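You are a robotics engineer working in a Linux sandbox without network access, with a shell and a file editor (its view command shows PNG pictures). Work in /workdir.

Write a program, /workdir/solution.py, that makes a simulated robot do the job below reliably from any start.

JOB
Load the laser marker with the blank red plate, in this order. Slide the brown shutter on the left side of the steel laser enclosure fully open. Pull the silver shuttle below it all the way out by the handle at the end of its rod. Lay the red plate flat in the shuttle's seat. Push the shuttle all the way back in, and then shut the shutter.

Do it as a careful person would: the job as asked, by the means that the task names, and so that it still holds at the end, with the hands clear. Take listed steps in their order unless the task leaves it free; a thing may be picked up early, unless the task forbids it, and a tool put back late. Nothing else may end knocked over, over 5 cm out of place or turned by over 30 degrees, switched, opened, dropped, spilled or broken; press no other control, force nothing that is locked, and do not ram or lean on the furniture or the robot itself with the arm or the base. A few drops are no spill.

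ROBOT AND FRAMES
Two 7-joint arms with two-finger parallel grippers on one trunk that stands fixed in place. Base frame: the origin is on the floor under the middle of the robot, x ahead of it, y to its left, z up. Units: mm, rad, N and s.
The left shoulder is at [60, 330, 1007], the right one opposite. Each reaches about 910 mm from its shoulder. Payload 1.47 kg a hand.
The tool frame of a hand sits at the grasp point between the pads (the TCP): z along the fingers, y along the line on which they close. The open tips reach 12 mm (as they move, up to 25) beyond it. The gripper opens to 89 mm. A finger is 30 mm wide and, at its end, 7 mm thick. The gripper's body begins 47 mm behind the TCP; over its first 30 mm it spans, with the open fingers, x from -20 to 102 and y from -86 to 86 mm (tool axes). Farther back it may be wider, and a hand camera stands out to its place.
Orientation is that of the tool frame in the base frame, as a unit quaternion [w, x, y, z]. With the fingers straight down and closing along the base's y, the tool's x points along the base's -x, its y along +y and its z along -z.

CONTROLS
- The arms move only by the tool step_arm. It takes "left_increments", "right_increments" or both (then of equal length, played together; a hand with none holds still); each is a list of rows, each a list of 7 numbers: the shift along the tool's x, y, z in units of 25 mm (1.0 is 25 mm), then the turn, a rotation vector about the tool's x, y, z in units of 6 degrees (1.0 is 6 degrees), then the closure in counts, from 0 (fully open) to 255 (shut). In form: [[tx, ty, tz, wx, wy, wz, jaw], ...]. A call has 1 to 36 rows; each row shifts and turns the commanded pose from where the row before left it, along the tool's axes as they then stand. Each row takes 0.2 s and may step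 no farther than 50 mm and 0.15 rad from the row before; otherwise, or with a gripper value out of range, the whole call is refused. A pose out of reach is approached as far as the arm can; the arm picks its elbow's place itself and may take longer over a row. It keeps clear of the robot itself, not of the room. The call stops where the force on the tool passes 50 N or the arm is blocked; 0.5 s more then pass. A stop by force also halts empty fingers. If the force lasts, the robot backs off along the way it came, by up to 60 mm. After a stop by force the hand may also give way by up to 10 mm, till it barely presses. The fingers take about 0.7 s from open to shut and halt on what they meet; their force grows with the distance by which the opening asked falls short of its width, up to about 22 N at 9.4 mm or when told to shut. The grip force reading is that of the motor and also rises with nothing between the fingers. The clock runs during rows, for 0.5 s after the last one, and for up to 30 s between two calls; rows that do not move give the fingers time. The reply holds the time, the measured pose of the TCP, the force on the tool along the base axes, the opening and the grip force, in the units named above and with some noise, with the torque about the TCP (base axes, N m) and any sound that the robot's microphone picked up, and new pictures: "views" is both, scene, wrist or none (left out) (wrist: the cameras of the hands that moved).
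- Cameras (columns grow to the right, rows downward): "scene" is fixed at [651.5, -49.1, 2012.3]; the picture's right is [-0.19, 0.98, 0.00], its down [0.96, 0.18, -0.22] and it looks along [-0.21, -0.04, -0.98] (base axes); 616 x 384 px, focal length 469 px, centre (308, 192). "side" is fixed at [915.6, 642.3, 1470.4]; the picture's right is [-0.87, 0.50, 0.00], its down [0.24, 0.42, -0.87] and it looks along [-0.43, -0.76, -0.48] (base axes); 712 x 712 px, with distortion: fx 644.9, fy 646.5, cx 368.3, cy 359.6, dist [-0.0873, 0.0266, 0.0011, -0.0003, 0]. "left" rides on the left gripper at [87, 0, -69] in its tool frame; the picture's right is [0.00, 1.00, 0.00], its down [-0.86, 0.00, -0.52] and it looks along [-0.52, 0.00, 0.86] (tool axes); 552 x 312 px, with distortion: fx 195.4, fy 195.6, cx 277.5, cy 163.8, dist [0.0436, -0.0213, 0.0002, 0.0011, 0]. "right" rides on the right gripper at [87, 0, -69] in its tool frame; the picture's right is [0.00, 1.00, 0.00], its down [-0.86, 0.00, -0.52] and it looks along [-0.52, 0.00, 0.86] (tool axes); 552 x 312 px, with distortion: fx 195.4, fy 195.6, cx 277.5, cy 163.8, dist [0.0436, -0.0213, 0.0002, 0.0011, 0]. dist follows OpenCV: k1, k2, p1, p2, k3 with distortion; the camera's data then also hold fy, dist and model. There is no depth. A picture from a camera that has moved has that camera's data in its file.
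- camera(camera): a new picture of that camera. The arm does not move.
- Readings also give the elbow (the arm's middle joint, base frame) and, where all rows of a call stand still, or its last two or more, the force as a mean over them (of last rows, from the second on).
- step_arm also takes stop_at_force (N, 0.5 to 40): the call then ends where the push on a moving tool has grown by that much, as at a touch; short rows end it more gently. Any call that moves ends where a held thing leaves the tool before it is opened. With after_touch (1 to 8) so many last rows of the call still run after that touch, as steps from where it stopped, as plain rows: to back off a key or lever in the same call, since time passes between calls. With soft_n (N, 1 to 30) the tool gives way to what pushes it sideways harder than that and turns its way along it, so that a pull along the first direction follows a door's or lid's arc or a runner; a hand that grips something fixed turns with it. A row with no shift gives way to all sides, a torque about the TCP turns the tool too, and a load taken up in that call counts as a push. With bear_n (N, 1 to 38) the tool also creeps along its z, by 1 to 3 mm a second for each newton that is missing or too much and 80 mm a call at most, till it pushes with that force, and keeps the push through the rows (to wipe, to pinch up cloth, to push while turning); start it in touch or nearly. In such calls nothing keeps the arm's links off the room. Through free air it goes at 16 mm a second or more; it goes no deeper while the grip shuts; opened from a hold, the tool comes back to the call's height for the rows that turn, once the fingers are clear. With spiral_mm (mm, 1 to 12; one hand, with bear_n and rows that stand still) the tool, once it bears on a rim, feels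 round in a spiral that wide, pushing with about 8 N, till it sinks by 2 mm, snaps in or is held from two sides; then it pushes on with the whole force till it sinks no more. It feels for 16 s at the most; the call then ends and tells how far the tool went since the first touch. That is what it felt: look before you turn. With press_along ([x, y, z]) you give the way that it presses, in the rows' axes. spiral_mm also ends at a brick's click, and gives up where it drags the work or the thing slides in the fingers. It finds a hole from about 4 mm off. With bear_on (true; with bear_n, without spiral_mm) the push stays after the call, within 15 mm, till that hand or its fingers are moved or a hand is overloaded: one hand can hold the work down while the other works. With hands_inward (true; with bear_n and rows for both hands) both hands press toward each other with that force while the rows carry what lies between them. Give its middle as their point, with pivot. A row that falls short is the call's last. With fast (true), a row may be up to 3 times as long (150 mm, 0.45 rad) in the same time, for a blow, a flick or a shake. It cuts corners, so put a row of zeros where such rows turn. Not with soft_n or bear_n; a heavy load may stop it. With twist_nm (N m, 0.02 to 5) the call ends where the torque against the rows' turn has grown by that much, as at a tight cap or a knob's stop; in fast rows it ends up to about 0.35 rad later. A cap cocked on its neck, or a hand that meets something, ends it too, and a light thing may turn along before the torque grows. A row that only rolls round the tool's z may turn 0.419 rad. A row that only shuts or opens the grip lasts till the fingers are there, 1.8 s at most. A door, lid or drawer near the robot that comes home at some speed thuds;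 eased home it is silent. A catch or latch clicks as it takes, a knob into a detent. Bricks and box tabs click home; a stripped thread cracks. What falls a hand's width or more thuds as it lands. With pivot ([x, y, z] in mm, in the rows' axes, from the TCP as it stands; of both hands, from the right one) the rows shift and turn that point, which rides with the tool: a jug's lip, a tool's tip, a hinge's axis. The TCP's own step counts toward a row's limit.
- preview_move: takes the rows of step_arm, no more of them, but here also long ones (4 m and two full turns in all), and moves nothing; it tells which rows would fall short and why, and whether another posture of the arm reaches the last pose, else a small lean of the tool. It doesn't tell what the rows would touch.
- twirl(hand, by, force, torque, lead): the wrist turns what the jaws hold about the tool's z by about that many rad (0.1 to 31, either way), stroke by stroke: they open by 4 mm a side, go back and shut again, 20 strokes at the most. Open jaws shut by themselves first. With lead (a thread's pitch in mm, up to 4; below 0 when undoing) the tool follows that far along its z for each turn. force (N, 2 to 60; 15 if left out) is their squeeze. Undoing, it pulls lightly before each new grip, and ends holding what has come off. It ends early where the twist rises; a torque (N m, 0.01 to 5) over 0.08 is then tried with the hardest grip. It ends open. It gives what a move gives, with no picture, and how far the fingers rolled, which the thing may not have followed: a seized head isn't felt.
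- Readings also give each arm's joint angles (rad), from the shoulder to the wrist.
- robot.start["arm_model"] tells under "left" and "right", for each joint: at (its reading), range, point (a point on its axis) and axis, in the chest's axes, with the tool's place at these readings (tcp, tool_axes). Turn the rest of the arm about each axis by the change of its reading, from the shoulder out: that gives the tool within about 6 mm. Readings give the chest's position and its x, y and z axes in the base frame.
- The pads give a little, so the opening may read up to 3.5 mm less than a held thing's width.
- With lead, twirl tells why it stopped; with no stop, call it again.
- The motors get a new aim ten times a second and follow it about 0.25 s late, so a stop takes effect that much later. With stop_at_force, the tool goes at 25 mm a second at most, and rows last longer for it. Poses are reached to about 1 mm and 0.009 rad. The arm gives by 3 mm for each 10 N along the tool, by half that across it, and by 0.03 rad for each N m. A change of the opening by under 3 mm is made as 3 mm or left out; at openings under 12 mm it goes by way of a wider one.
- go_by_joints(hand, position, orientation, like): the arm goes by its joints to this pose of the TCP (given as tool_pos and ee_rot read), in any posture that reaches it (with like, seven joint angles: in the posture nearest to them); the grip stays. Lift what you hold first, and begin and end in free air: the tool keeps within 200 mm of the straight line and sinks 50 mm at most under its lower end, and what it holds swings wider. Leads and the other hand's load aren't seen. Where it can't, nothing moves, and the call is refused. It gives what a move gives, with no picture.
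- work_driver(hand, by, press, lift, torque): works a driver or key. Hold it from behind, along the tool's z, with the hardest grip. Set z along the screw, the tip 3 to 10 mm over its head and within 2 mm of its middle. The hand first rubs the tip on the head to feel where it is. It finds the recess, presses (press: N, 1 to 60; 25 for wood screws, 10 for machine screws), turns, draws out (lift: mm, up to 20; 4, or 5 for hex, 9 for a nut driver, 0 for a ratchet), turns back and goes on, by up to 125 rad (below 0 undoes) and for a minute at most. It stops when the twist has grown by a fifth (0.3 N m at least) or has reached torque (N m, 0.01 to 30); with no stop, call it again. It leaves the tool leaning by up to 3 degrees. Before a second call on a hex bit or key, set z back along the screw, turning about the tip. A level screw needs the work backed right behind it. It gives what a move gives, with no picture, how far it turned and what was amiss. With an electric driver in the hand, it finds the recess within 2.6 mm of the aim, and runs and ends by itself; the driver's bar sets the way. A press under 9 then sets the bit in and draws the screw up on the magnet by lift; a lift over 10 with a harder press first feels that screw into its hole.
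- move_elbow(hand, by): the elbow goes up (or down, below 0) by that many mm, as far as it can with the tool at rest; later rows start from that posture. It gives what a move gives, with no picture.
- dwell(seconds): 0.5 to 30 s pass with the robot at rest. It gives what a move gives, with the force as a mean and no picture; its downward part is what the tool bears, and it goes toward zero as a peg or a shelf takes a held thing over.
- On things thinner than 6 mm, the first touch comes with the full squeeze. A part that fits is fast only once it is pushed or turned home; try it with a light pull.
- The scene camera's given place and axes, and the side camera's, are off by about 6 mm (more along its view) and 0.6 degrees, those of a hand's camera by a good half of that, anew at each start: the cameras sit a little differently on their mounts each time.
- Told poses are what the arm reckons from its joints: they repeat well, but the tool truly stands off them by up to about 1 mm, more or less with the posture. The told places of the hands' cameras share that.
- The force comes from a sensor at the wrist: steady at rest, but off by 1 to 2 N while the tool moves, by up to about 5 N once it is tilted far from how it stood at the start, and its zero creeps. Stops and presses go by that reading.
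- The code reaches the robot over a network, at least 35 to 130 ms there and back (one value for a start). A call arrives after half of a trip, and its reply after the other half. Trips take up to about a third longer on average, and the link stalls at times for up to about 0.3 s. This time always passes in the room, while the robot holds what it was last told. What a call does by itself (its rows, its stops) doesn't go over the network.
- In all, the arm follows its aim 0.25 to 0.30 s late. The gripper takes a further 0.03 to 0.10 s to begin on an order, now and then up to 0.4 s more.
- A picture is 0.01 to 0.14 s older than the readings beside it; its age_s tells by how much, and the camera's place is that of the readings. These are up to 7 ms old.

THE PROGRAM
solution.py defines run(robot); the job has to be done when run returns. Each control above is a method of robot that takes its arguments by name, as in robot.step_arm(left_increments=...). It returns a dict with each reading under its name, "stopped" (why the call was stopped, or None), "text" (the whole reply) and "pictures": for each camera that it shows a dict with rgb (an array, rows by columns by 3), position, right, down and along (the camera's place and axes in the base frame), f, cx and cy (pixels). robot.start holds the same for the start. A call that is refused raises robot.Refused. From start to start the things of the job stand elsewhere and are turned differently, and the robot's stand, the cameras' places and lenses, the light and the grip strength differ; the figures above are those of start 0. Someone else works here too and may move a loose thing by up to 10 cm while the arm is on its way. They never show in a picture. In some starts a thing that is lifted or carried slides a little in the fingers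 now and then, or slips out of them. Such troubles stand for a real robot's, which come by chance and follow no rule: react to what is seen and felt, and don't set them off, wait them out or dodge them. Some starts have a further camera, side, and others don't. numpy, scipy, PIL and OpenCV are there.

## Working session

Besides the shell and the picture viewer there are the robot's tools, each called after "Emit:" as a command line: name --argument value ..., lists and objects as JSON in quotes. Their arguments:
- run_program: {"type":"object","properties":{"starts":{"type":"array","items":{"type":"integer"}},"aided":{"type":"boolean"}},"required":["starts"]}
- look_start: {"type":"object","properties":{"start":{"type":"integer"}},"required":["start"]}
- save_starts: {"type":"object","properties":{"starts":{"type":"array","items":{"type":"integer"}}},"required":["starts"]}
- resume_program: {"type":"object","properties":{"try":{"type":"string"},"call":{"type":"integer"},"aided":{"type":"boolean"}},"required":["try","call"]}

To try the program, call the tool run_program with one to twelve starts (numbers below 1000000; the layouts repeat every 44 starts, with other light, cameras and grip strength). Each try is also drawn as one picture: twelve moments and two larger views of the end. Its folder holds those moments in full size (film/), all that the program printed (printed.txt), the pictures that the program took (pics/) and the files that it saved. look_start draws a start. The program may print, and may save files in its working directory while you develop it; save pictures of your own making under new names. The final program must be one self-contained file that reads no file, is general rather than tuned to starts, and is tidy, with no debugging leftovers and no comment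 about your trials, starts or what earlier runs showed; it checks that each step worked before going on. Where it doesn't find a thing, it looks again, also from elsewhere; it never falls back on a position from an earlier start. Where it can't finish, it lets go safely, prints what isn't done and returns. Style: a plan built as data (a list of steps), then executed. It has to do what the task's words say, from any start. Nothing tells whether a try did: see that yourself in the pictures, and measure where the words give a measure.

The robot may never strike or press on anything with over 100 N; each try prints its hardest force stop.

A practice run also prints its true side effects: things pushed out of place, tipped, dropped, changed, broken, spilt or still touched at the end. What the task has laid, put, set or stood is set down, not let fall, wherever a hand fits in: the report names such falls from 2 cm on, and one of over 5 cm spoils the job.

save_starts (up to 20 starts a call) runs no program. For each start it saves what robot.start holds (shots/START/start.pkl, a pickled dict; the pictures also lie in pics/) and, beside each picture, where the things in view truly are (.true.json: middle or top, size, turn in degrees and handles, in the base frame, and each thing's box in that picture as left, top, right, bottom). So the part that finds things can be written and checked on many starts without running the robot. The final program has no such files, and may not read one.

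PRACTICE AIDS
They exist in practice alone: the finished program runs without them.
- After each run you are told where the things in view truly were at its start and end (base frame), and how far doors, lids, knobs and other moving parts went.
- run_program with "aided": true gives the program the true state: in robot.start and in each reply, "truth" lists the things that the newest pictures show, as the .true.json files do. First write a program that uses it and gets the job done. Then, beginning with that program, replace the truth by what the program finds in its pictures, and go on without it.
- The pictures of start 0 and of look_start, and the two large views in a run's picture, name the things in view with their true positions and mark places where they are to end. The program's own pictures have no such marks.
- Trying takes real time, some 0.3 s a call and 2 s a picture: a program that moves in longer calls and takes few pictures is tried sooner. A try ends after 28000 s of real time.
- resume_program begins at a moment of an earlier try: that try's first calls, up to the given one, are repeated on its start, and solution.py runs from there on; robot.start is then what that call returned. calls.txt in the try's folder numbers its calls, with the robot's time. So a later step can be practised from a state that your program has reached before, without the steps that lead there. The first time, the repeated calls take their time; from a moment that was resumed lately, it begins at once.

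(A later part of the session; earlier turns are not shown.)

```bash
cd /workdir && cut -c1-215 runs/009_start2/log.txt; echo; tail -22 runs/009_start5/log.txt | cut -c1-215
```

```text
## spot the laser marker
## take the hands out of each other's way
8.5 l travel<park<clear_for 36 [-301.3  617.8 1275.2] q [ 0.14 -0.51 -0.16  1.57 -0.07  2.07  0.7 ] F [ 0.2  0.1 -0.2] w 88.8  ["left joints allow a turn about the tool's z of: [5.061, -3.84]"]
12.3 l travel<park<clear_for 16 [-368.1  784.  1296.7] q [-0.37 -0.39 -0.29  1.39 -0.13  2.13  1.74] F [ 0.1 -0.   0. ] w 88.8  ["left joints allow a turn about the tool's z of: [5.76, -1.396]"]
## measure the laser marker's place
16.1 r travel<survey_station 16 [-140.1  150.5 1130. ] q [ 0.71  0.02 -0.19  1.55  0.    1.57 -1.07] F [-0.2  0.1  0.2] w 88.8  ["right joints allow a turn about the tool's z of: [4.014, -1.92]"]
  pic 0 right survey_station [('shutter', -0.0), ('shuttle', 0.0), ([-93.6, 136.7, 901.0], 173.0, 0), ([1.0, 399.0, 901.0], -90.0, 0)]
     fit_outline (array([-3.97, -5.27,  0.34,  0.09,  1.15, -2.12, -0.18, -0.3 , -0.17]), array([0.97])) cpu 0.1
20.2 r travel<survey_station 11 [-130.1   50.  1060. ] q [ 0.63 -0.12 -0.29  1.9  -0.03  1.36 -2.27] F [-0.3  0.4  0. ] w 88.8  ["right joints allow a turn about the tool's z of: [5.236, -0.698]"]
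  pic 1 right survey_station [('shutter', -0.0), ('shuttle', 0.0), ([-91.2, 132.8, 901.0], 173.0, 0), ([0.3, 396.3, 901.0], -90.0, 0)]
     fit_outline (array([-1.49, -3.06, -0.36, -1.83,  3.37,  0.86, -0.16, -0.17,  0.02]), array([0.98, 0.61])) cpu 0.1
25.1 r travel<survey_station 21 [ -79.9   41.1 1039.5] q [ 0.52  0.03 -0.25  1.8   0.01  1.31 -0.26] F [0.  0.  0.1] w 88.8  ["right joints allow a turn about the tool's z of: [3.316, -2.793]"]
  pic 2 right survey_station [('shutter', -0.0), ('shuttle', 0.0), ([-90.6, 135.3, 901.0], 173.0, 0), ([-0.7, 399.3, 901.0], -90.0, 0)]
     fit_outline (array([-0.98, -0.75, -0.28, -1.93,  2.61,  0.59, -0.24, -0.31,  0.3 ]), array([0.97, 0.62, 0.45])) cpu 0.1
28.1 r travel<survey_station 11 [ -70.    40.4 1029.7] q [ 0.47  0.07 -0.21  1.78  0.01  1.29 -1.31] F [-0.2  0.3 -0.2] w 88.8  ["right joints allow a turn about the tool's z of: [4.363, -1.745]"]
  pic 3 right survey_station [('shutter', -0.0), ('shuttle', 0.0), ([-90.3, 135.6, 901.0], 173.0, 0), ([-1.7, 400.1, 901.0], -90.0, 0)]
     fit_outline (array([-0.02,  0.07,  0.03, -1.88,  2.59,  0.6 , -0.25, -0.32,  0.26]), array([0.97, 0.62, 0.45, 0.7 ])) cpu 0.1
## bring the red plate within reach
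  pic 4 scene find_plate<bring_plate_near [('shutter', -0.0), ('shuttle', 0.0), ([-90.2, 135.6, 901.0], 173.0, 0), ([-1.4, 400.0, 901.0], -90.0, 0)]
## clear
## slide the shutter open
29.8 r grip<take_handle<slide_shutter 2 [ -70.    40.4 1029.5] q [ 0.47  0.07 -0.21  1.78  0.01  1.29 -1.31] F [-0.3  0.2  0.1] w 45.9  ["right joints allow a turn about the tool's z of: [4.363, -1.745]"]
34.6 r travel<take_handle<slide_shutter 21 [ -52.5  -28.1 1036.2] q [ 0.89 -0.02 -0.3   2.44 -1.79  1.39  0.87] F [2.1  1.01 1.  ] w 45.9  ["right joints allow a turn about the tool's z of: [2.094, -3.84]"]
37.2 r move<take_handle<slide_shutter 5 [ -14.3  -60.6 1026.2] q [ 0.81  0.07 -0.37  2.38 -1.89  1.28  0.92] F [2.2  0.91 1.1 ] w 45.9  ["right joints allow a turn about the tool's z of: [2.094, -3.84]"]
38.6 r grip<take_handle<slide_shutter 2 [ -14.4  -60.6 1027. ] q [ 0.81  0.07 -0.37  2.38 -1.89  1.29  0.92] F [2.   0.71 3.4 ] w 21.8  ["right joints allow a turn about the tool's z of: [2.094, -3.84]"]
43.8 r feel<slide_to_stop<slide_shutter 11 [ -14.6  -60.6 1127.2] q [ 0.79 -0.14 -0.34  2.31 -1.85  1.26  0.64] F [ 1.6   0.91 -6.6 ] w 21.8 stopped in row 11 (right hand): the force on the tool changed by as much a
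44.9 r grip<slide_shutter 2 [ -14.2  -60.5 1127.5] q [ 0.79 -0.14 -0.34  2.31 -1.85  1.26  0.64] F [2.2  0.81 1.3 ] w 46.6  ["right joints allow a turn about the tool's z of: [2.269, -3.665]"]
46.5 r move<slide_shutter 5 [ -53.   -28.1 1137.5] q [ 0.84 -0.22 -0.25  2.37 -1.76  1.38  0.59] F [2.5  0.61 1.1 ] w 46.6  ["right joints allow a turn about the tool's z of: [2.443, -3.665]"]
## pull the shuttle out
47.5 r grip<take_handle<slide_shuttle 2 [ -52.8  -28.4 1137.5] q [ 0.84 -0.22 -0.25  2.37 -1.76  1.38  0.59] F [2.3  0.61 1.  ] w 46.6  ["right joints allow a turn about the tool's z of: [2.443, -3.665]"]
51.9 r travel<take_handle<slide_shuttle 19 [   1.2   47.6 1012.3] q [ 0.41  0.34 -0.14  1.48 -0.07  1.36 -1.28] F [-0.1 -0.2  0.3] w 46.6  ["right joints allow a turn about the tool's z of: [4.538, -1.745]"]
54.6 r move<take_handle<slide_shuttle 5 [  0.8   2.6 985.7] q [ 0.35  0.3  -0.16  1.6  -0.07  1.26 -1.35] F [-0.2  0.1  0. ] w 46.6  ["right joints allow a turn about the tool's z of: [5.061, -1.745]"]
56.0 r grip<take_handle<slide_shuttle 2 [  1.5   2.4 985.8] q [ 0.35  0.31 -0.16  1.6  -0.07  1.26 -1.35] F [3.7  0.42 0.1 ] w 21.5  ["right joints allow a turn about the tool's z of: [5.061, -1.745]"]
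63.2 r feel<slide_to_stop<slide_shuttle 16 [  0.9 152.7 985.6] q [ 0.54  0.5  -0.12  1.31 -0.05  1.38 -1.12] F [-0.09 -1.1   0.1 ] w 21.5 stopped in row 16 (right hand): the force on the tool changed by as much as [
64.4 r grip<slide_shuttle 2 [  1.1 153.1 985.8] q [ 0.54  0.5  -0.12  1.3  -0.05  1.39 -1.12] F [ 0.  -0.1  0. ] w 45.9  ["right joints allow a turn about the tool's z of: [4.538, -2.094]"]
66.0 r move<slide_shuttle 5 [   0.7  107.6 1012.4] q [ 0.49  0.42 -0.13  1.35 -0.06  1.41 -1.19] F [ 0.  -0.3 -0.1] w 45.9  ["right joints allow a turn about the tool's z of: [4.712, -1.92]"]
## lay the red plate in the seat
  pic 5 scene find_plate<bring_plate_near<load_plate [('shutter', 99.4), ('shuttle', 150.0), ([-90.2, 135.6, 901.0], 173.0, 0), ([-1.4, 400.0, 901.0], -90.0, 0)]
  pic 6 side find_plate<bring_plate_near<load_plate [('shutter', 99.4), ('shuttle', 150.0), ([-90.2, 135.6, 901.0], 173.0, 0), ([-1.4, 400.0, 901.0], -90.0, 0)]
    pick right (1, 0, 22) (array([-87.3, 145.9, 903. ]), array([  0. ,   0. , 173.2])) blue (array([  9., 407., 903.]), array([ 0.,  0., 90.]))
67.4 r grip<pick_plate<pick_plate 2 [   0.7  107.7 1012.4] q [ 0.49  0.42 -0.13  1.35 -0.06  1.41 -1.19] F [-0.1 -0.3  0. ] w 65.9  ["right joints allow a turn about the tool's z of: [4.712, -1.92]"]
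68.9 r travel<come_down_on<pick_plate 4 [ -81.3   83.2 1034.5] q [ 0.52  0.1  -0.12  1.72 -0.1   1.36 -1.14] F [ 0.2 -0.3 -0.2] w 65.9  ["right joints allow a turn about the tool's z of: [4.189, -1.92]"]
72.5 r travel<come_down_on<pick_plate 15 [-125.1  140.6  968.4] q [ 0.5   0.04 -0.01  1.98  0.    1.11 -2.52] F [-0.6  0.2  0. ] w 65.9  ["right joints allow a turn about the tool's z of: [5.585, -0.524]"]
  pic 7 right see_plate<come_down_on<pick_plate [('shutter', 99.4), ('shuttle', 150.0), ([-90.2, 135.6, 901.0], 173.0, 0), ([-1.4, 400.0, 901.0], -90.0, 0)]
     fit_outline (array([-2.16, -0.06,  0.  , -0.  , -0.  ,  0.33]), array([1.])) cpu 0.0
     fit_plate (array([-88.4, 135.4, 903. ]), array([  0. ,  -0. , 173.2])) cpu 0.0
73.6 r travel<come_down_on<pick_plate 2 [-125.7  130.   968.1] q [ 0.49  0.03 -0.02  2.    0.    1.11 -2.54] F [-0.   0.3  0.2] w 65.9  ["right joints allow a turn about the tool's z of: [5.585, -0.524]"]
75.9 r move<come_down_on<pick_plate 4 [-110.   138.4  931.1] q [ 0.49  0.12 -0.01  2.    0.01  1.02 -2.54] F [ 0.  -0.2  0.6] w 65.9  ["right joints allow a turn about the tool's z of: [5.585, -0.524]"]
  pic 8 right see_plate<come_down_on<pick_plate [('shutter', 99.4), ('shuttle', 150.0), ([-90.2, 135.6, 901.0], 173.0, 0), ([-1.4, 400.0, 901.0], -90.0, 0)]
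     fit_outline (array([-2.25,  0.23, -0.01,  0.  , -0.  , -0.36]), array([1.])) cpu 0.0
     fit_plate (array([-88.9, 135.5, 903. ]), array([  0. ,   0. , 173.1])) cpu 0.0
76.8 r move<come_down_on<pick_plate 1 [-110.1  138.3  931.3] q [ 0.49  0.12 -0.01  2.    0.01  1.02 -2.54] F [ 0.  -0.2  0.5] w 65.9  ["right joints allow a turn about the tool's z of: [5.585, -0.524]"]
80.4 r feel<pick_plate<pick_plate 17 [-110.6  139.   919.7] q [ 0.49  0.13 -0.01  2.02  0.    0.99 -2.54] F [-0.1 -0.   0.6] w 65.9 stopped in row 15 (right hand): the force on the tool changed by as much as ["right
81.2 r move<pick_plate<pick_plate 1 [-110.6  138.8  922. ] q [ 0.49  0.13 -0.01  2.02  0.    0.99 -2.54] F [0.  0.  0.2] w 65.9  ["right joints allow a turn about the tool's z of: [5.585, -0.524]"]
82.9 r grip<pick_plate<pick_plate 2 [-110.3  138.6  923. ] q [ 0.49  0.13 -0.01  2.02  0.    1.   -2.54] F [-0.2 -0.5  2.7] w 50.0  ["right joints allow a turn about the tool's z of: [5.585, -0.524]"]
84.1 r move<pick_plate<pick_plate 3 [-110.8  137.6  931. ] q [ 0.48  0.12 -0.01  2.01  0.    1.02 -2.54] F [ 0.1  0.1 -0.2] w 50.0  ["right joints allow a turn about the tool's z of: [5.585, -0.524]"]
85.9 r move<pick_plate<pick_plate 6 [-127.3  129.3  968.3] q [ 0.48  0.02 -0.01  2.01  0.    1.11 -2.54] F [-0.2  0.1 -0.3] w 50.0  ["right joints allow a turn about the tool's z of: [5.585, -0.524]"]
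  pic 9 right see_held_plate<load_plate [('shutter', 99.4), ('shuttle', 150.0), ([-107.1, 126.5, 947.0], 173.0, 0), ([-1.4, 400.0, 901.0], -90.0, 0)]
     fit_outline (array([-2.16, -0.44, -0.51,  0.03, -0.18,  0.11]), array([0.99])) cpu 0.0
     fit_plate (array([-22.3,   0.4,  20.5]), array([-0.2, -0. , -0.1])) cpu 0.0
88.2 r travel<load_plate 8 [ -69.8   82.4 1029.6] q [ 0.41  0.11 -0.07  1.73  0.01  1.3  -2.2 ] F [-0.2  0.3 -0.1] w 50.0  ["right joints allow a turn about the tool's z of: [5.236, -0.873]"]
90.8 r travel<load_plate 10 [  -0.7   20.2 1006.2] q [ 0.36  0.29 -0.19  1.57  0.05  1.29 -1.4 ] F [-0.1  0.2 -0.3] w 50.0  ["right joints allow a turn about the tool's z of: [4.887, -1.745]"]
  pic 10 right see_held_plate<load_plate [('shutter', 99.4), ('shuttle', 150.0), ([-0.6, 0.0, 985.0], 90.0, 0), ([-1.4, 400.0, 901.0], -90.0, 0)]
     fit_outline (array([-2.5 ,  0.39, -0.97,  0.79, -0.07, -0.3 ]), array([0.91])) cpu 0.0
     fit_plate (array([-22.3,   0. ,  21.5]), array([-0.2, -0.8,  0.2])) cpu 0.0
92.5 r move<load_plate 3 [ -0.5   2.6 989.4] q [ 0.34  0.27 -0.2   1.64  0.05  1.22 -1.44] F [ 0.1  0.2 -0.1] w 50.0  ["right joints allow a turn about the tool's z of: [5.061, -1.571]"]
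93.7 r move<load_plate 3 [ -0.9  -7.8 985.5] q [ 0.32  0.27 -0.2   1.66  0.05  1.21 -1.46] F [ 0.1  0.2 -0.2] w 50.0  ["right joints allow a turn about the tool's z of: [5.061, -1.571]"]
  pic 11 right see_held_plate<load_plate [('shutter', 99.4), ('shuttle', 150.0), ([-0.4, -28.0, 964.0], 90.0, 1), ([-1.4, 400.0, 901.0], -90.0, 0)]
     fit_outline (array([-0.08, -0.3 ,  1.05, -0.79,  0.15,  0.38]), array([1.])) cpu 0.0
     fit_plate (array([-21.4,   0.4,  20.4]), array([-0.1, -0. , -0.2])) cpu 0.0
96.3 r feel<set_down<load_plate 14 [ -0.7  -7.3 980. ] q [ 0.32  0.27 -0.2   1.67  0.05  1.2  -1.46] F [-0.   0.1  0.6] w 50.0 stopped in row 10 (right hand): the force on the tool changed by as much as ["right join
97.5 r grip<set_down<load_plate 2 [ -0.7  -7.3 980. ] q [ 0.32  0.27 -0.2   1.67  0.05  1.2  -1.46] F [-0.   0.1  0. ] w 61.0  ["right joints allow a turn about the tool's z of: [5.061, -1.571]"]
98.7 r move<load_plate 3 [ -0.8  -7.4 988. ] q [ 0.32  0.27 -0.2   1.65  0.05  1.22 -1.46] F [-0.2  0.2  0. ] w 61.0  ["right joints allow a turn about the tool's z of: [5.061, -1.571]"]
99.7 r move<load_plate 2 [ -1.    9.1 997.2] q [ 0.34  0.27 -0.18  1.61  0.04  1.25 -1.42] F [0.1 0.  0.1] w 60.7  ["right joints allow a turn about the tool's z of: [5.061, -1.745]"]
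  pic 12 right load_plate [('shutter', 99.4), ('shuttle', 150.0), ([-0.4, -28.0, 955.0], 90.0, 0), ([-1.4, 400.0, 901.0], -90.0, 0)]
     fit_outline (array([-0.58,  0.32, -0.13, -0.07, -0.8 ,  0.27]), array([1.])) cpu 0.0
     fit_plate (array([ -0.3, -29.6, 956.9]), array([ 0.8, -0.1, 90.3])) cpu 0.0
100.7 r move<load_plate 2 [  -0.7   22.9 1012.5] q [ 0.35  0.28 -0.18  1.56  0.04  1.29 -1.4 ] F [0.5 0.  0.1] w 61.0  ["right joints allow a turn about the tool's z of: [4.538, -1.745]"]
## push the shuttle in
101.9 r grip<take_handle<slide_shuttle 2 [  -0.7   23.  1012.8] q [ 0.35  0.28 -0.18  1.56  0.04  1.29 -1.4 ] F [0.2 0.  0.2] w 45.9  ["right joints allow a turn about the tool's z of: [4.538, -1.745]"]
103.3 r travel<take_handle<slide_shuttle 4 [   0.4  106.9 1010.6] q [ 0.48  0.42 -0.13  1.36 -0.06  1.41 -1.19] F [-0.1 -0.   0.1] w 45.9  ["right joints allow a turn about the tool's z of: [4.712, -1.92]"]
106.0 r move<take_handle<slide_shuttle 5 [  0.5 152.6 984.6] q [ 0.53  0.5  -0.1   1.31 -0.06  1.38 -1.11] F [ 0.3 -0.2  0. ] w 45.9  ["right joints allow a turn about the tool's z of: [4.538, -2.094]"]
107.4 r grip<take_handle<slide_shuttle 2 [  0.9 152.6 984.7] q [ 0.53  0.5  -0.1   1.31 -0.06  1.38 -1.12] F [ 2.6   0.21 -0.2 ] w 21.5  ["right joints allow a turn about the tool's z of: [4.538, -2.094]"]
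114.7 r feel<slide_to_stop<slide_shuttle 16 [  1.3   2.5 984.9] q [ 0.34  0.31 -0.16  1.6  -0.07  1.26 -1.36] F [ 5.39  1.73 -0.3 ] w 21.5 stopped in row 16 (right hand): the force on the tool changed by as much as 
116.0 r grip<slide_shuttle 2 [  0.1   1.9 984.7] q [ 0.35  0.3  -0.16  1.61 -0.08  1.25 -1.34] F [ 0.1  0.  -0.1] w 45.9  ["right joints allow a turn about the tool's z of: [4.538, -1.745]"]
117.6 r move<slide_shuttle 5 [   0.3   47.6 1010.2] q [ 0.39  0.34 -0.13  1.48 -0.08  1.35 -1.27] F [ 0.3 -0.2 -0.3] w 45.9  ["right joints allow a turn about the tool's z of: [4.887, -1.745]"]
## shut the shutter
118.7 r grip<take_handle<slide_shutter 2 [   0.2   47.5 1010.4] q [ 0.39  0.34 -0.13  1.48 -0.08  1.35 -1.27] F [ 0.2 -0.3 -0.2] w 45.9  ["right joints allow a turn about the tool's z of: [4.887, -1.745]"]
123.1 r travel<take_handle<slide_shutter 19 [ -53.7  -27.6 1136.4] q [ 0.77 -0.21 -0.17  2.37 -1.75  1.37  0.6 ] F [2.5  0.81 1.  ] w 45.9  ["right joints allow a turn about the tool's z of: [2.443, -3.665]"]
125.7 r move<take_handle<slide_shutter 5 [ -15.9  -60.4 1125.9] q [ 0.7  -0.14 -0.25  2.31 -1.84  1.26  0.64] F [2.4  0.81 1.2 ] w 45.9  ["right joints allow a turn about the tool's z of: [2.269, -3.665]"]
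127.1 r grip<take_handle<slide_shutter 2 [ -16.   -60.6 1126.3] q [ 0.7  -0.14 -0.25  2.31 -1.84  1.26  0.64] F [2.6  0.81 1.6 ] w 21.8  ["right joints allow a turn about the tool's z of: [2.269, -3.665]"]
132.3 r feel<slide_to_stop<slide_shutter 11 [ -16.1  -60.6 1026.8] q [ 0.68  0.07 -0.23  2.38 -1.89  1.31  0.92] F [2.5  1.01 1.  ] w 21.8 stopped in row 11 (right hand): the force on the tool changed by as much as 
133.7 r grip<slide_shutter 2 [ -16.1  -60.6 1026.8] q [ 0.68  0.07 -0.23  2.38 -1.89  1.31  0.91] F [2.3  0.81 1.  ] w 46.6  ["right joints allow a turn about the tool's z of: [2.094, -3.84]"]
135.2 r move<slide_shutter 5 [ -54.8  -28.3 1036.8] q [ 0.75 -0.01 -0.16  2.44 -1.78  1.4   0.87] F [2.3  0.51 0.9 ] w 46.6  ["right joints allow a turn about the tool's z of: [2.094, -3.84]"]
## take the hands clear
138.8 r travel<park<park_hands 14 [-276.5  -40.  1180.9] q [ 0.8  -0.09 -0.05  1.78 -0.71  2.36  0.27] F [ 1.7  -0.19 -1.  ] w 46.6  ["right joints allow a turn about the tool's z of: [2.793, -3.316]"]
142.6 r travel<park<park_hands 16 [-374.  -297.  1298.2] q [ 0.65 -0.66 -0.62  1.33 -0.5   2.31 -0.91] F [-0.1  0.1  0.1] w 46.6  ["right joints allow a turn about the tool's z of: [4.538, -2.443]"]

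20.1 r travel<survey_station 11 [-130.4   50.1 1059.3] q [ 0.78  0.24 -0.61  1.52  0.14  1.42 -2.45] F [ 0.4 -0.1  0.1] w 88.7  ["right joints allow a turn about the tool's z of: [5.934, -0.524]"]
  pic 1 right survey_station [('shutter', -0.0), ('shuttle', 0.0), ([81.6, 182.6, 901.0], -149.0, 0), ([-46.5, 432.5, 901.0], -90.0, 0)]
     fit_outline (array([ 0.21,  1.33, -0.18, -1.03,  0.99, -2.7 ,  0.14, -0.06, -0.02]), array([0.99, 0.59])) cpu 0.1
25.1 r travel<survey_station 21 [ -80.1   39.5 1039.7] q [ 0.87  0.55 -0.94  1.31  0.43  1.5  -0.54] F [0.1 0.3 0.3] w 88.7  ["right joints allow a turn about the tool's z of: [3.84, -2.618]"]
  pic 2 right survey_station [('shutter', -0.0), ('shuttle', 0.0), ([80.8, 181.5, 901.0], -149.0, 0), ([-48.1, 431.0, 901.0], -90.0, 0)]
     fit_outline (array([-0.09,  0.48,  0.03, -0.46,  0.89, -3.31,  0.15, -0.13, -0.1 ]), array([0.99, 0.59, 0.47])) cpu 0.1
28.0 r travel<survey_station 11 [ -70.2   40.2 1029.6] q [ 0.73  0.52 -0.74  1.29  0.34  1.46 -1.54] F [ 0.2  0.1 -0.2] w 88.7  ["right joints allow a turn about the tool's z of: [4.887, -1.571]"]
  pic 3 right survey_station [('shutter', -0.0), ('shuttle', 0.0), ([81.0, 181.0, 901.0], -149.0, 0), ([-47.8, 430.6, 901.0], -90.0, 0)]
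     fit_outline (array([ 0.25,  0.23,  0.12, -0.46,  0.12, -3.34,  0.03, -0.14, -0.19]), array([0.99, 0.59, 0.46, 0.73])) cpu 0.1
## bring the red plate within reach
  pic 4 scene find_plate<bring_plate_near [('shutter', -0.0), ('shuttle', 0.0), ([81.1, 180.6, 901.0], -149.0, 0), ([-47.2, 430.4, 901.0], -90.0, 0)]
     handover_spot (array([-100.,  210.,  903.]), array([ 0.,  0., 30.])) cpu 0.2
    pick right (1, 20, -18) (array([ 79.9, 174.8, 903. ]), array([ 0. ,  0. , 31.8])) blue (array([-54., 425., 903.]), array([ 0.,  0., 90.]))
30.0 r grip<pick_plate<pick_plate 2 [ -70.3   40.  1029.4] q [ 0.73  0.52 -0.74  1.29  0.34  1.46 -1.54] F [0.3 0.  0. ] w 65.9  ["right joints allow a turn about the tool's z of: [4.887, -1.571]"]
32.8 r travel<come_down_on<pick_plate 11 [ 53.5 162.2 971.2] q [ 0.67  0.88 -0.69  0.98  0.68  1.12 -0.5 ] F [ 0.7 -0.7 -0.6] w 65.9  ["right joints allow a turn about the tool's z of: [3.665, -2.793]"]
  pic 5 right see_plate<come_down_on<pick_plate [('shutter', -0.0), ('shuttle', 0.0), ([81.1, 180.6, 901.0], -149.0, 0), ([-47.2, 430.4, 901.0], -90.0, 0)]
     fit_outline (array([-0.1 , -0.06,  0.01,  0.  , -0.  , -0.18]), array([1.])) cpu 0.0
     fit_plate (array([ 81.1, 179.6, 903. ]), array([ 0. ,  0. , 30.8])) cpu 0.0
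35.3 r move<come_down_on<pick_plate 4 [ 70.5 174.2 934.2] q [ 0.64  1.01 -0.7   0.86  0.74  1.11 -0.47] F [ 0.9 -0.4 -0.3] w 65.9  ["right joints allow a turn about the tool's z of: [3.491, -2.793]"]
  pic 6 right see_plate<come_down_on<pick_plate [('shutter', -0.0), ('shuttle', 0.0), ([150.1, 190.7, 901.0], -151.0, 0), ([-47.2, 430.4, 901.0], -90.0, 0)]
     fit_outline (array([ 1.83, -0.04, -0.02,  0.  ,  0.  , -0.17]), array([0.85])) cpu 0.0
     fit_plate None cpu 0.0
```

View /workdir/runs/009_start2/film.png

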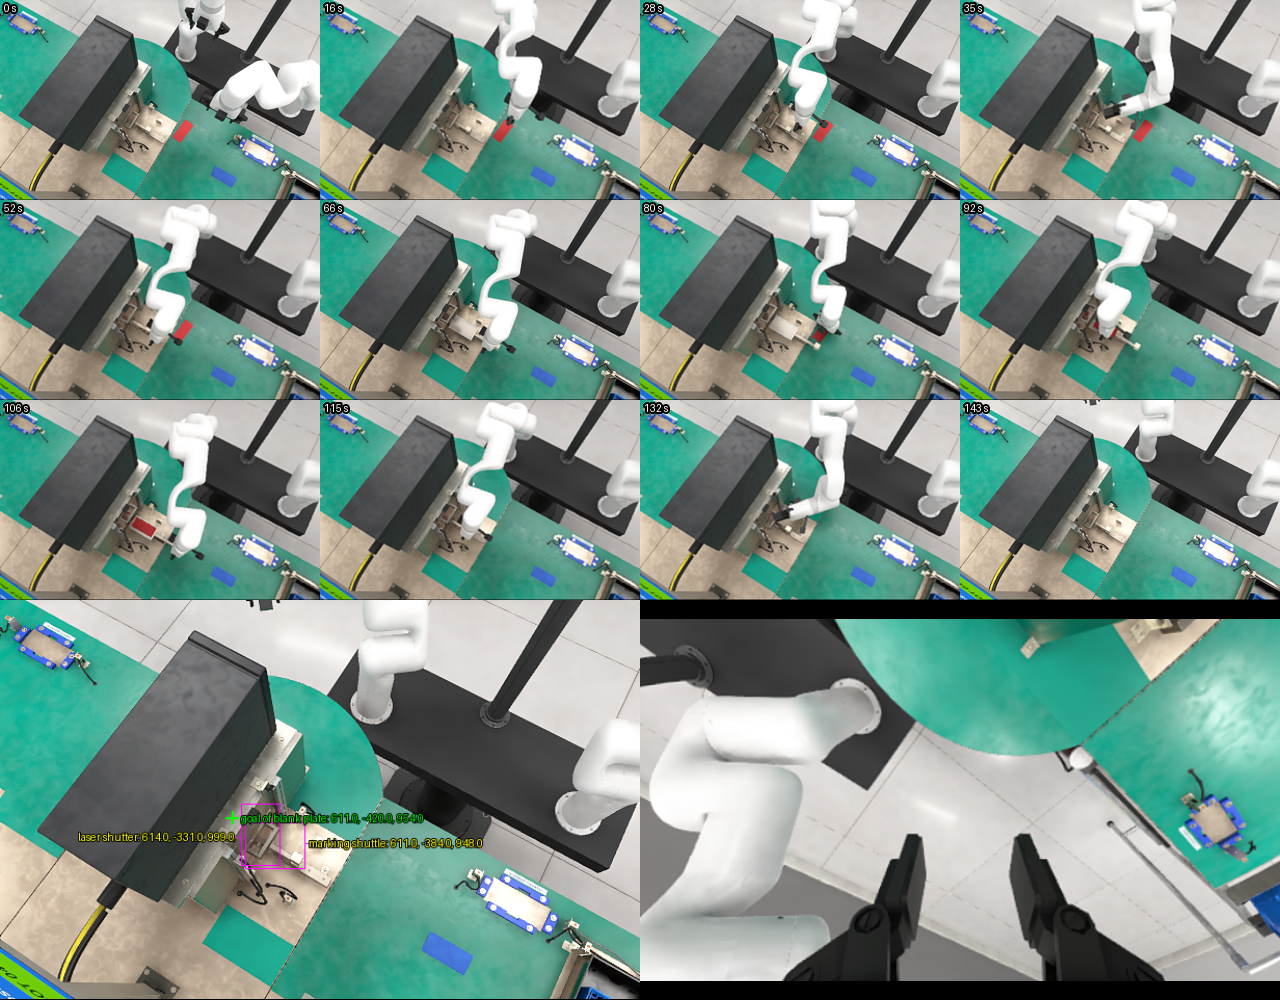

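```bash
cd /workdir && wc -l src/*.py && cat build.sh && cat src/a_head.py src/b_view.py
```

```text
  117 src/a_head.py
  185 src/b_view.py
  114 src/c_arm.py
  218 src/d_move.py
  146 src/e_station.py
  321 src/f_plate.py
   22 src/g_plan.py
   54 src/z_dev.py
 1177 total
#!/bin/bash
cd /workdir
if [ "$1" = final ]; then cat src/[a-g]_*.py > solution.py; else cat src/[a-g]_*.py src/z_dev.py > solution.py; fi
cat src/[a-g]_*.py > sol.py
python3 -c "import ast;ast.parse(open('solution.py').read())"
"""Load the laser marker with the blank red plate.

The job is the list PLAN at the end of this file. Poses are 4 x 4 matrices, in mm. Unless a name
says otherwise they are given in the station's frame: its origin is on the floor under the handle
of the pushed-in shuttle, y is the way the shuttle is pulled, and z is up.
"""
import itertools

import cv2
import numpy as np
from scipy.ndimage import map_coordinates
from scipy.optimize import least_squares
from scipy.spatial.transform import Rotation

# ---------------------------------------------------------------- the station's build

TABLE = 900.0
PLATE = np.array([110.0, 50.0, 3.0])
SHUTTER_TRAVEL = 100.0
SHUTTER_GRIP = np.array([-14.0, -61.0, 1026.0])
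SHUTTLE_TRAVEL = 150.0
SHUTTLE_GRIP = np.array([0.0, 2.0, 985.0])
SEAT = np.array([0.0, -29.0, 954.0])
SEAT_SIZE = np.array([114.0, 56.0])
RIM = 956.4

# Parts of the table top as (x from, x to, y from, y to).
GREEN_PARTS = [(-265, 272, 90, 640), (165, 268, -98, 88), (-265, -115, -98, 88), (-400, -265, -200, 0)]
BARE_PARTS = [(-115, 165, -98, 88), (272, 400, -98, 640), (268, 400, -200, -98), (-400, -270, 120, 640),
              (-235, -140, 395, 585), (-150, 272, 640, 700)]

# Borders of the green covering as (x, y, x, y), with the green on their left.
GREEN_BORDERS = [(-113.6, -20, -113.6, 80), (163.5, 80, 163.5, -60), (190, -95.7, 260, -95.7),
                 (266.5, -90, 266.5, 80), (-250, 94.4, 260, 94.4), (-125, 89.7, -250, 89.7),
                 (260, 89.7, 175, 89.7), (-261, 300, -261, 100)]

# What stands in the way, as (x from, x to, y from, y to, z from, z to).
FIXED_BOXES = [
    (-440, 900, -900, 1200, 800, TABLE),    # table
    (-210, 202, -400, -97, 900, 1152),      # enclosure
    (-190, 240, -305, -155, 1150, 1398),    # laser head
    (-102, -62, -100, -80, 900, 1150),      # shutter guides, the far one with its cable
    (62, 128, -100, -58, 900, 1125),
    (-80, 80, -100, -84, 1135, 1170),       # shutter catch
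    (-14, 14, -100, 86, 900, 940),          # shuttle rail
    (-74, -54, 0, 45, 900, 962),            # light barriers beside the rail
    (52, 130, -60, 48, 900, 965),
    (-138, -104, -85, -20, 900, 965),
    (252, 276, 210, 234, 900, 1080),        # screwdriver and its stand
    (240, 400, 196, 248, 1080, 1400),
    (230, 350, 165, 285, 1078, 1148),
    (292, 900, -900, 1200, 900, 1080),      # the back of the bench
    (274, 292, 320, 640, 900, 915),
    (360, 900, -900, 1200, 900, 2000),
    (-240, -132, 393, 590, 900, 912),       # blue nest and its sensors
    (-215, -135, 345, 395, 900, 950),
    (-215, -140, 590, 665, 900, 965),
    (-175, 300, 640, 1200, 900, 976),       # feed box
]
SHUTTER_BOXES = [(-29, 52, -97, -61, 1015, 1037)]
SHUTTLE_BOXES = [(-11, 11, -11, 11, 936, 993), (-7, 7, -115, 0, 940, 953), (-37, 37, -245, -112, 944, 957)]


class Failure(Exception):
    """A step could not be done."""


# ---------------------------------------------------------------- geometry

UP = np.array([0.0, 0.0, 1.0])


def unit(v):
    v = np.asarray(v, float)
    return v / np.linalg.norm(v, axis=-1, keepdims=True)


def heading(angle):
    return np.array([np.cos(angle), np.sin(angle), 0.0])


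def bearing(v):
    return np.arctan2(v[1], v[0])


def pose(position=(0, 0, 0), rotvec=(0, 0, 0)):
    T = np.eye(4)
    T[:3, :3] = Rotation.from_rotvec(rotvec).as_matrix()
    T[:3, 3] = position
    return T


def tool_pose(position, fingers, camera_side):
    """The tool pose whose fingers point one way and whose camera is on the given side."""
    z = unit(fingers)
    y = unit(np.cross(z, camera_side))
    T = pose(position)
    T[:3, :3] = np.stack([np.cross(y, z), y, z], axis=1)
    return T


def shifted(T, by):
    return pose(by) @ T


def apply(T, points):
    return np.asarray(points, float) @ T[:3, :3].T + T[:3, 3]


def inverse(T):
    return np.linalg.inv(T)


def rotvec_of(T):
    return Rotation.from_matrix(T[..., :3, :3]).as_rotvec()


# ---------------------------------------------------------------- pictures

class View:
    """One picture, with its camera's lens and its told pose in the base frame."""

    def __init__(self, picture):
        self.rgb = cv2.GaussianBlur(np.asarray(picture["rgb"], np.float32), (0, 0), 0.7)
        self.pose = pose(picture["position"])
        axes = np.stack([picture["right"], picture["down"], picture["along"]], axis=1)
        self.pose[:3, :3] = Rotation.from_matrix(axes).as_matrix()
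        self.focal = np.array([picture["f"], picture.get("fy") or picture["f"]])
        self.centre = np.array([picture["cx"], picture["cy"]])
        self.dist = np.zeros(5) if picture.get("dist") is None else np.asarray(picture["dist"], float)

    def pixels(self, points):
        """Where points in the camera's frame show; far outside the picture if they cannot."""
        depth = np.maximum(points[..., 2], 1e-3)
        x, y = points[..., 0] / depth, points[..., 1] / depth
        k1, k2, p1, p2, k3 = self.dist
        r = np.minimum(x * x + y * y, 3.0)
        gain = 1 + k1 * r + k2 * r ** 2 + k3 * r ** 3
        bent = np.stack([x * gain + 2 * p1 * x * y + p2 * (r + 2 * x * x),
                         y * gain + 2 * p2 * x * y + p1 * (r + 2 * y * y)], axis=-1)
        return np.where(r[..., None] < 3.0, self.centre + self.focal * bent, -100.0)

    def sample(self, image, points):
        """The image's values at points in the camera's frame, NaN outside the picture."""
        at = self.pixels(points)
        return map_coordinates(image, [at[..., 1], at[..., 0]], order=1, cval=np.nan)

    def from_above(self, image, camera, centre, half, step):
        """The image as laid on a level square around centre; rows run along y, columns along x."""
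        ticks = np.arange(-half, half + step / 2, step)
        x, y = np.meshgrid(ticks, ticks)
        points = np.stack([x, y, np.zeros_like(x)], axis=-1) + centre
        return self.sample(image, apply(inverse(camera), points))

    def green_over_red(self):
        return self.rgb[..., 1] - self.rgb[..., 0]

    def is_green(self):
        r, g, b = np.moveaxis(self.rgb, -1, 0)
        return ((g - r > 0.22 * g + 6) & (g > 0.93 * b)).astype(np.float32)

    def is_red(self):
        r, g, b = np.moveaxis(self.rgb, -1, 0)
        return ((r - g > 0.42 * r + 6) & (r - b > 0.35 * r) & (g - b < 0.2 * (r - g))).astype(np.float32)

    def is_blue(self):
        r, g, b = np.moveaxis(self.rgb, -1, 0)
        return ((b - r > 0.35 * b + 6) & (b - g > 0.22 * b)).astype(np.float32)


def rough_station(views):
    """The station's pose in the base frame from the pattern of its green covering, and a score."""
    step, half = 8.0, 1400.0
    layers = np.array([v.from_above(v.is_green(), v.pose, UP * TABLE, half, step) for v in views])
    seen = np.nan_to_num(1.3 * np.fmax.reduce(layers) - 0.3).astype(np.float32)
    ticks = np.arange(-100, 101) * step
    x, y = np.meshgrid(ticks, ticks)
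    pattern = np.zeros(x.shape, np.float32)
    for parts, weight in ((GREEN_PARTS, 1.0), (BARE_PARTS, -2.0)):
        for x0, x1, y0, y1 in parts:
            pattern[(x >= x0) & (x < x1) & (y >= y0) & (y < y1)] = weight
    pattern *= 1 + 2 * ((np.abs(x) < 300) & (np.abs(y) < 100))
    seen = np.pad(seen, 100)

    def match(yaw):
        spin = cv2.getRotationMatrix2D((100, 100), -np.degrees(yaw), 1)
        scores = cv2.matchTemplate(seen, cv2.warpAffine(pattern, spin, x.shape), cv2.TM_CCORR)
        _, best, _, at = cv2.minMaxLoc(scores)
        return best, yaw, np.array(at) * step - half

    yaw = max(map(match, np.radians(np.arange(0, 360, 4))), key=lambda m: m[0])[1]
    best, yaw, at = max(map(match, yaw + np.radians(np.arange(-4, 4.1, 0.5))), key=lambda m: m[0])
    return pose([*at, 0], UP * yaw), best / (pattern[pattern > 0].sum() - 0.3 * pattern[pattern < 0].sum())


class Outline:
    """Points along straight borders on a level plane, each with its border's direction."""

    def __init__(self, borders, height, spacing):
        points, along = [], []
        for x0, y0, x1, y1 in borders:
            a, b = np.array([x0, y0, height]), np.array([x1, y1, height])
            count = int(np.linalg.norm(b - a) / spacing) + 1
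            points.append(np.linspace(a, b, count))
            along.append(np.tile(unit(b - a), (count, 1)))
        self.points, self.along = np.vstack(points), np.vstack(along)

    @classmethod
    def rectangle(cls, size, spacing=2.0, corner=5.0):
        a, b = size[0] / 2, size[1] / 2
        return cls([(corner - a, -b, a - corner, -b), (a, corner - b, a, b - corner),
                    (a - corner, b, corner - a, b), (-a, b - corner, -a, corner - b)], 0.0, spacing)

    def trace(self, view, image, in_camera, span, least):
        """Near each point, find where the image rises most to the border's left.

        Gives the indices of the points with a rise of at least `least` a pixel, and the rays there.
        """
        left = np.cross(UP, self.along)
        offsets = np.linspace(-span, span, 49)
        probes = apply(in_camera, self.points[:, None] + offsets[:, None] * left[:, None])
        at = view.pixels(probes)
        pitch = np.linalg.norm(np.diff(at, axis=1), axis=-1) + 1e-9
        rise = np.diff(view.sample(image, probes), axis=1) / pitch
        inside = np.isfinite(rise).all(axis=1)
        rise = np.nan_to_num(rise)
        peak = rise.argmax(axis=1)[:, None]
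        top = np.take_along_axis(rise, peak, axis=1)
        near = np.abs(np.arange(rise.shape[1]) - peak) * pitch < 2.5
        weight = np.maximum(rise - 0.5 * top, 0) * near + 1e-9
        found = (weight * (offsets[1:] + offsets[:-1]) / 2).sum(axis=1) / weight.sum(axis=1)
        good = np.flatnonzero(inside & (top[:, 0] > least) & (np.abs(found) < 0.9 * span))
        return good, unit(apply(in_camera, self.points[good] + found[good, None] * left[good]))

    def misses(self, view, in_camera, good, rays):
        """By how many pixels the rays miss their borders."""
        normals = unit(np.cross(apply(in_camera, self.points[good]), self.along[good] @ in_camera[:3, :3].T))
        return (normals * rays).sum(axis=1) * view.focal[0]


def fit_outline(outline, sights, place, spread, spans, least):
    """Fit parameters so that an outline lies on the borders seen in several pictures.

    sights are pairs of a view and an image; place(parameters, view) is the outline's pose in that
    camera; spread is how far each parameter is expected to be from zero. Gives the parameters and,
    for each picture, which of the outline's points were confirmed.
    """
    spread = np.asarray(spread, float)
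    x = np.zeros(len(spread))
    for span in spans:
        traces = [outline.trace(view, image, place(x, view), span, least) for view, image in sights]

        def misses(x):
            return [outline.misses(view, place(x, view), *trace) for (view, _), trace in zip(sights, traces)]

        def cost(x):
            scale = 0.12 * span
            soft = [np.sign(m) * scale * np.sqrt(np.log1p((m / scale) ** 2)) for m in misses(x)]
            return np.concatenate(soft + [x / spread])

        x = least_squares(cost, x, x_scale=spread, max_nfev=25).x
    confirmed = np.zeros((len(sights), len(outline.points)), bool)
    for row, (good, _), miss in zip(confirmed, traces, misses(x)):
        row[good] = np.abs(miss) < 1.0
    return x, confirmed


def coloured_patch(view, mask, camera, half, step, within=None):
    """The largest patch of a mask as laid on the plane z = 0: its pose and its size, or None."""
    laid = np.nan_to_num(view.from_above(mask, camera, np.zeros(3), half, step)) > 0.5
    if within is not None:
        ticks = np.arange(laid.shape[0]) * step - half
        laid &= ((ticks > within[0]) & (ticks < within[1])) & ((ticks > within[2]) & (ticks < within[3]))[:, None]
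    reach = np.ones((int(24 / step) | 1,) * 2, np.uint8)
    count, labels = cv2.connectedComponents(cv2.dilate(laid.astype(np.uint8), reach))
    areas = np.bincount(labels[laid], minlength=count) * step ** 2
    if areas.max() < 0.2 * PLATE[0] * PLATE[1]:
        return None
    points = np.argwhere(laid & (labels == areas.argmax()))[:, ::-1] * step - half
    centre, size, angle = cv2.minAreaRect(points.astype(np.float32))
    yaw = np.radians(angle + 90 * (size[0] < size[1]))
    return pose([*centre, 0], UP * yaw), np.array([max(size), min(size)]) + step


def fit_plate(view, camera, guess, spread, spans=(9, 5, 3, 3)):
    """The red plate's pose near a guess, from its edges; None unless all four of them are confirmed.

    A plate's frame lies in the middle of its top face, with x along its length.
    """
    outline = Outline.rectangle(PLATE)
    eye = (inverse(guess) @ camera)[:3, 3]
    flank_shows = ((eye - outline.points) * np.cross(UP, outline.along)).sum(axis=1) < 0
    outline.points[flank_shows, 2] -= PLATE[2]
    in_camera = inverse(camera) @ guess
    x, confirmed = fit_outline(outline, [(view, -view.green_over_red())],
                               lambda x, _: in_camera @ pose(x[:3], x[3:]), spread, spans, 3.0)
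    sides = [outline.along @ heading(a) > 0.9 for a in np.arange(4) * np.pi / 2]
    if min(confirmed[0, side].mean() for side in sides) < 0.15 or confirmed.mean() < 0.4:
        return None
    return guess @ pose(x[:3], x[3:])
```

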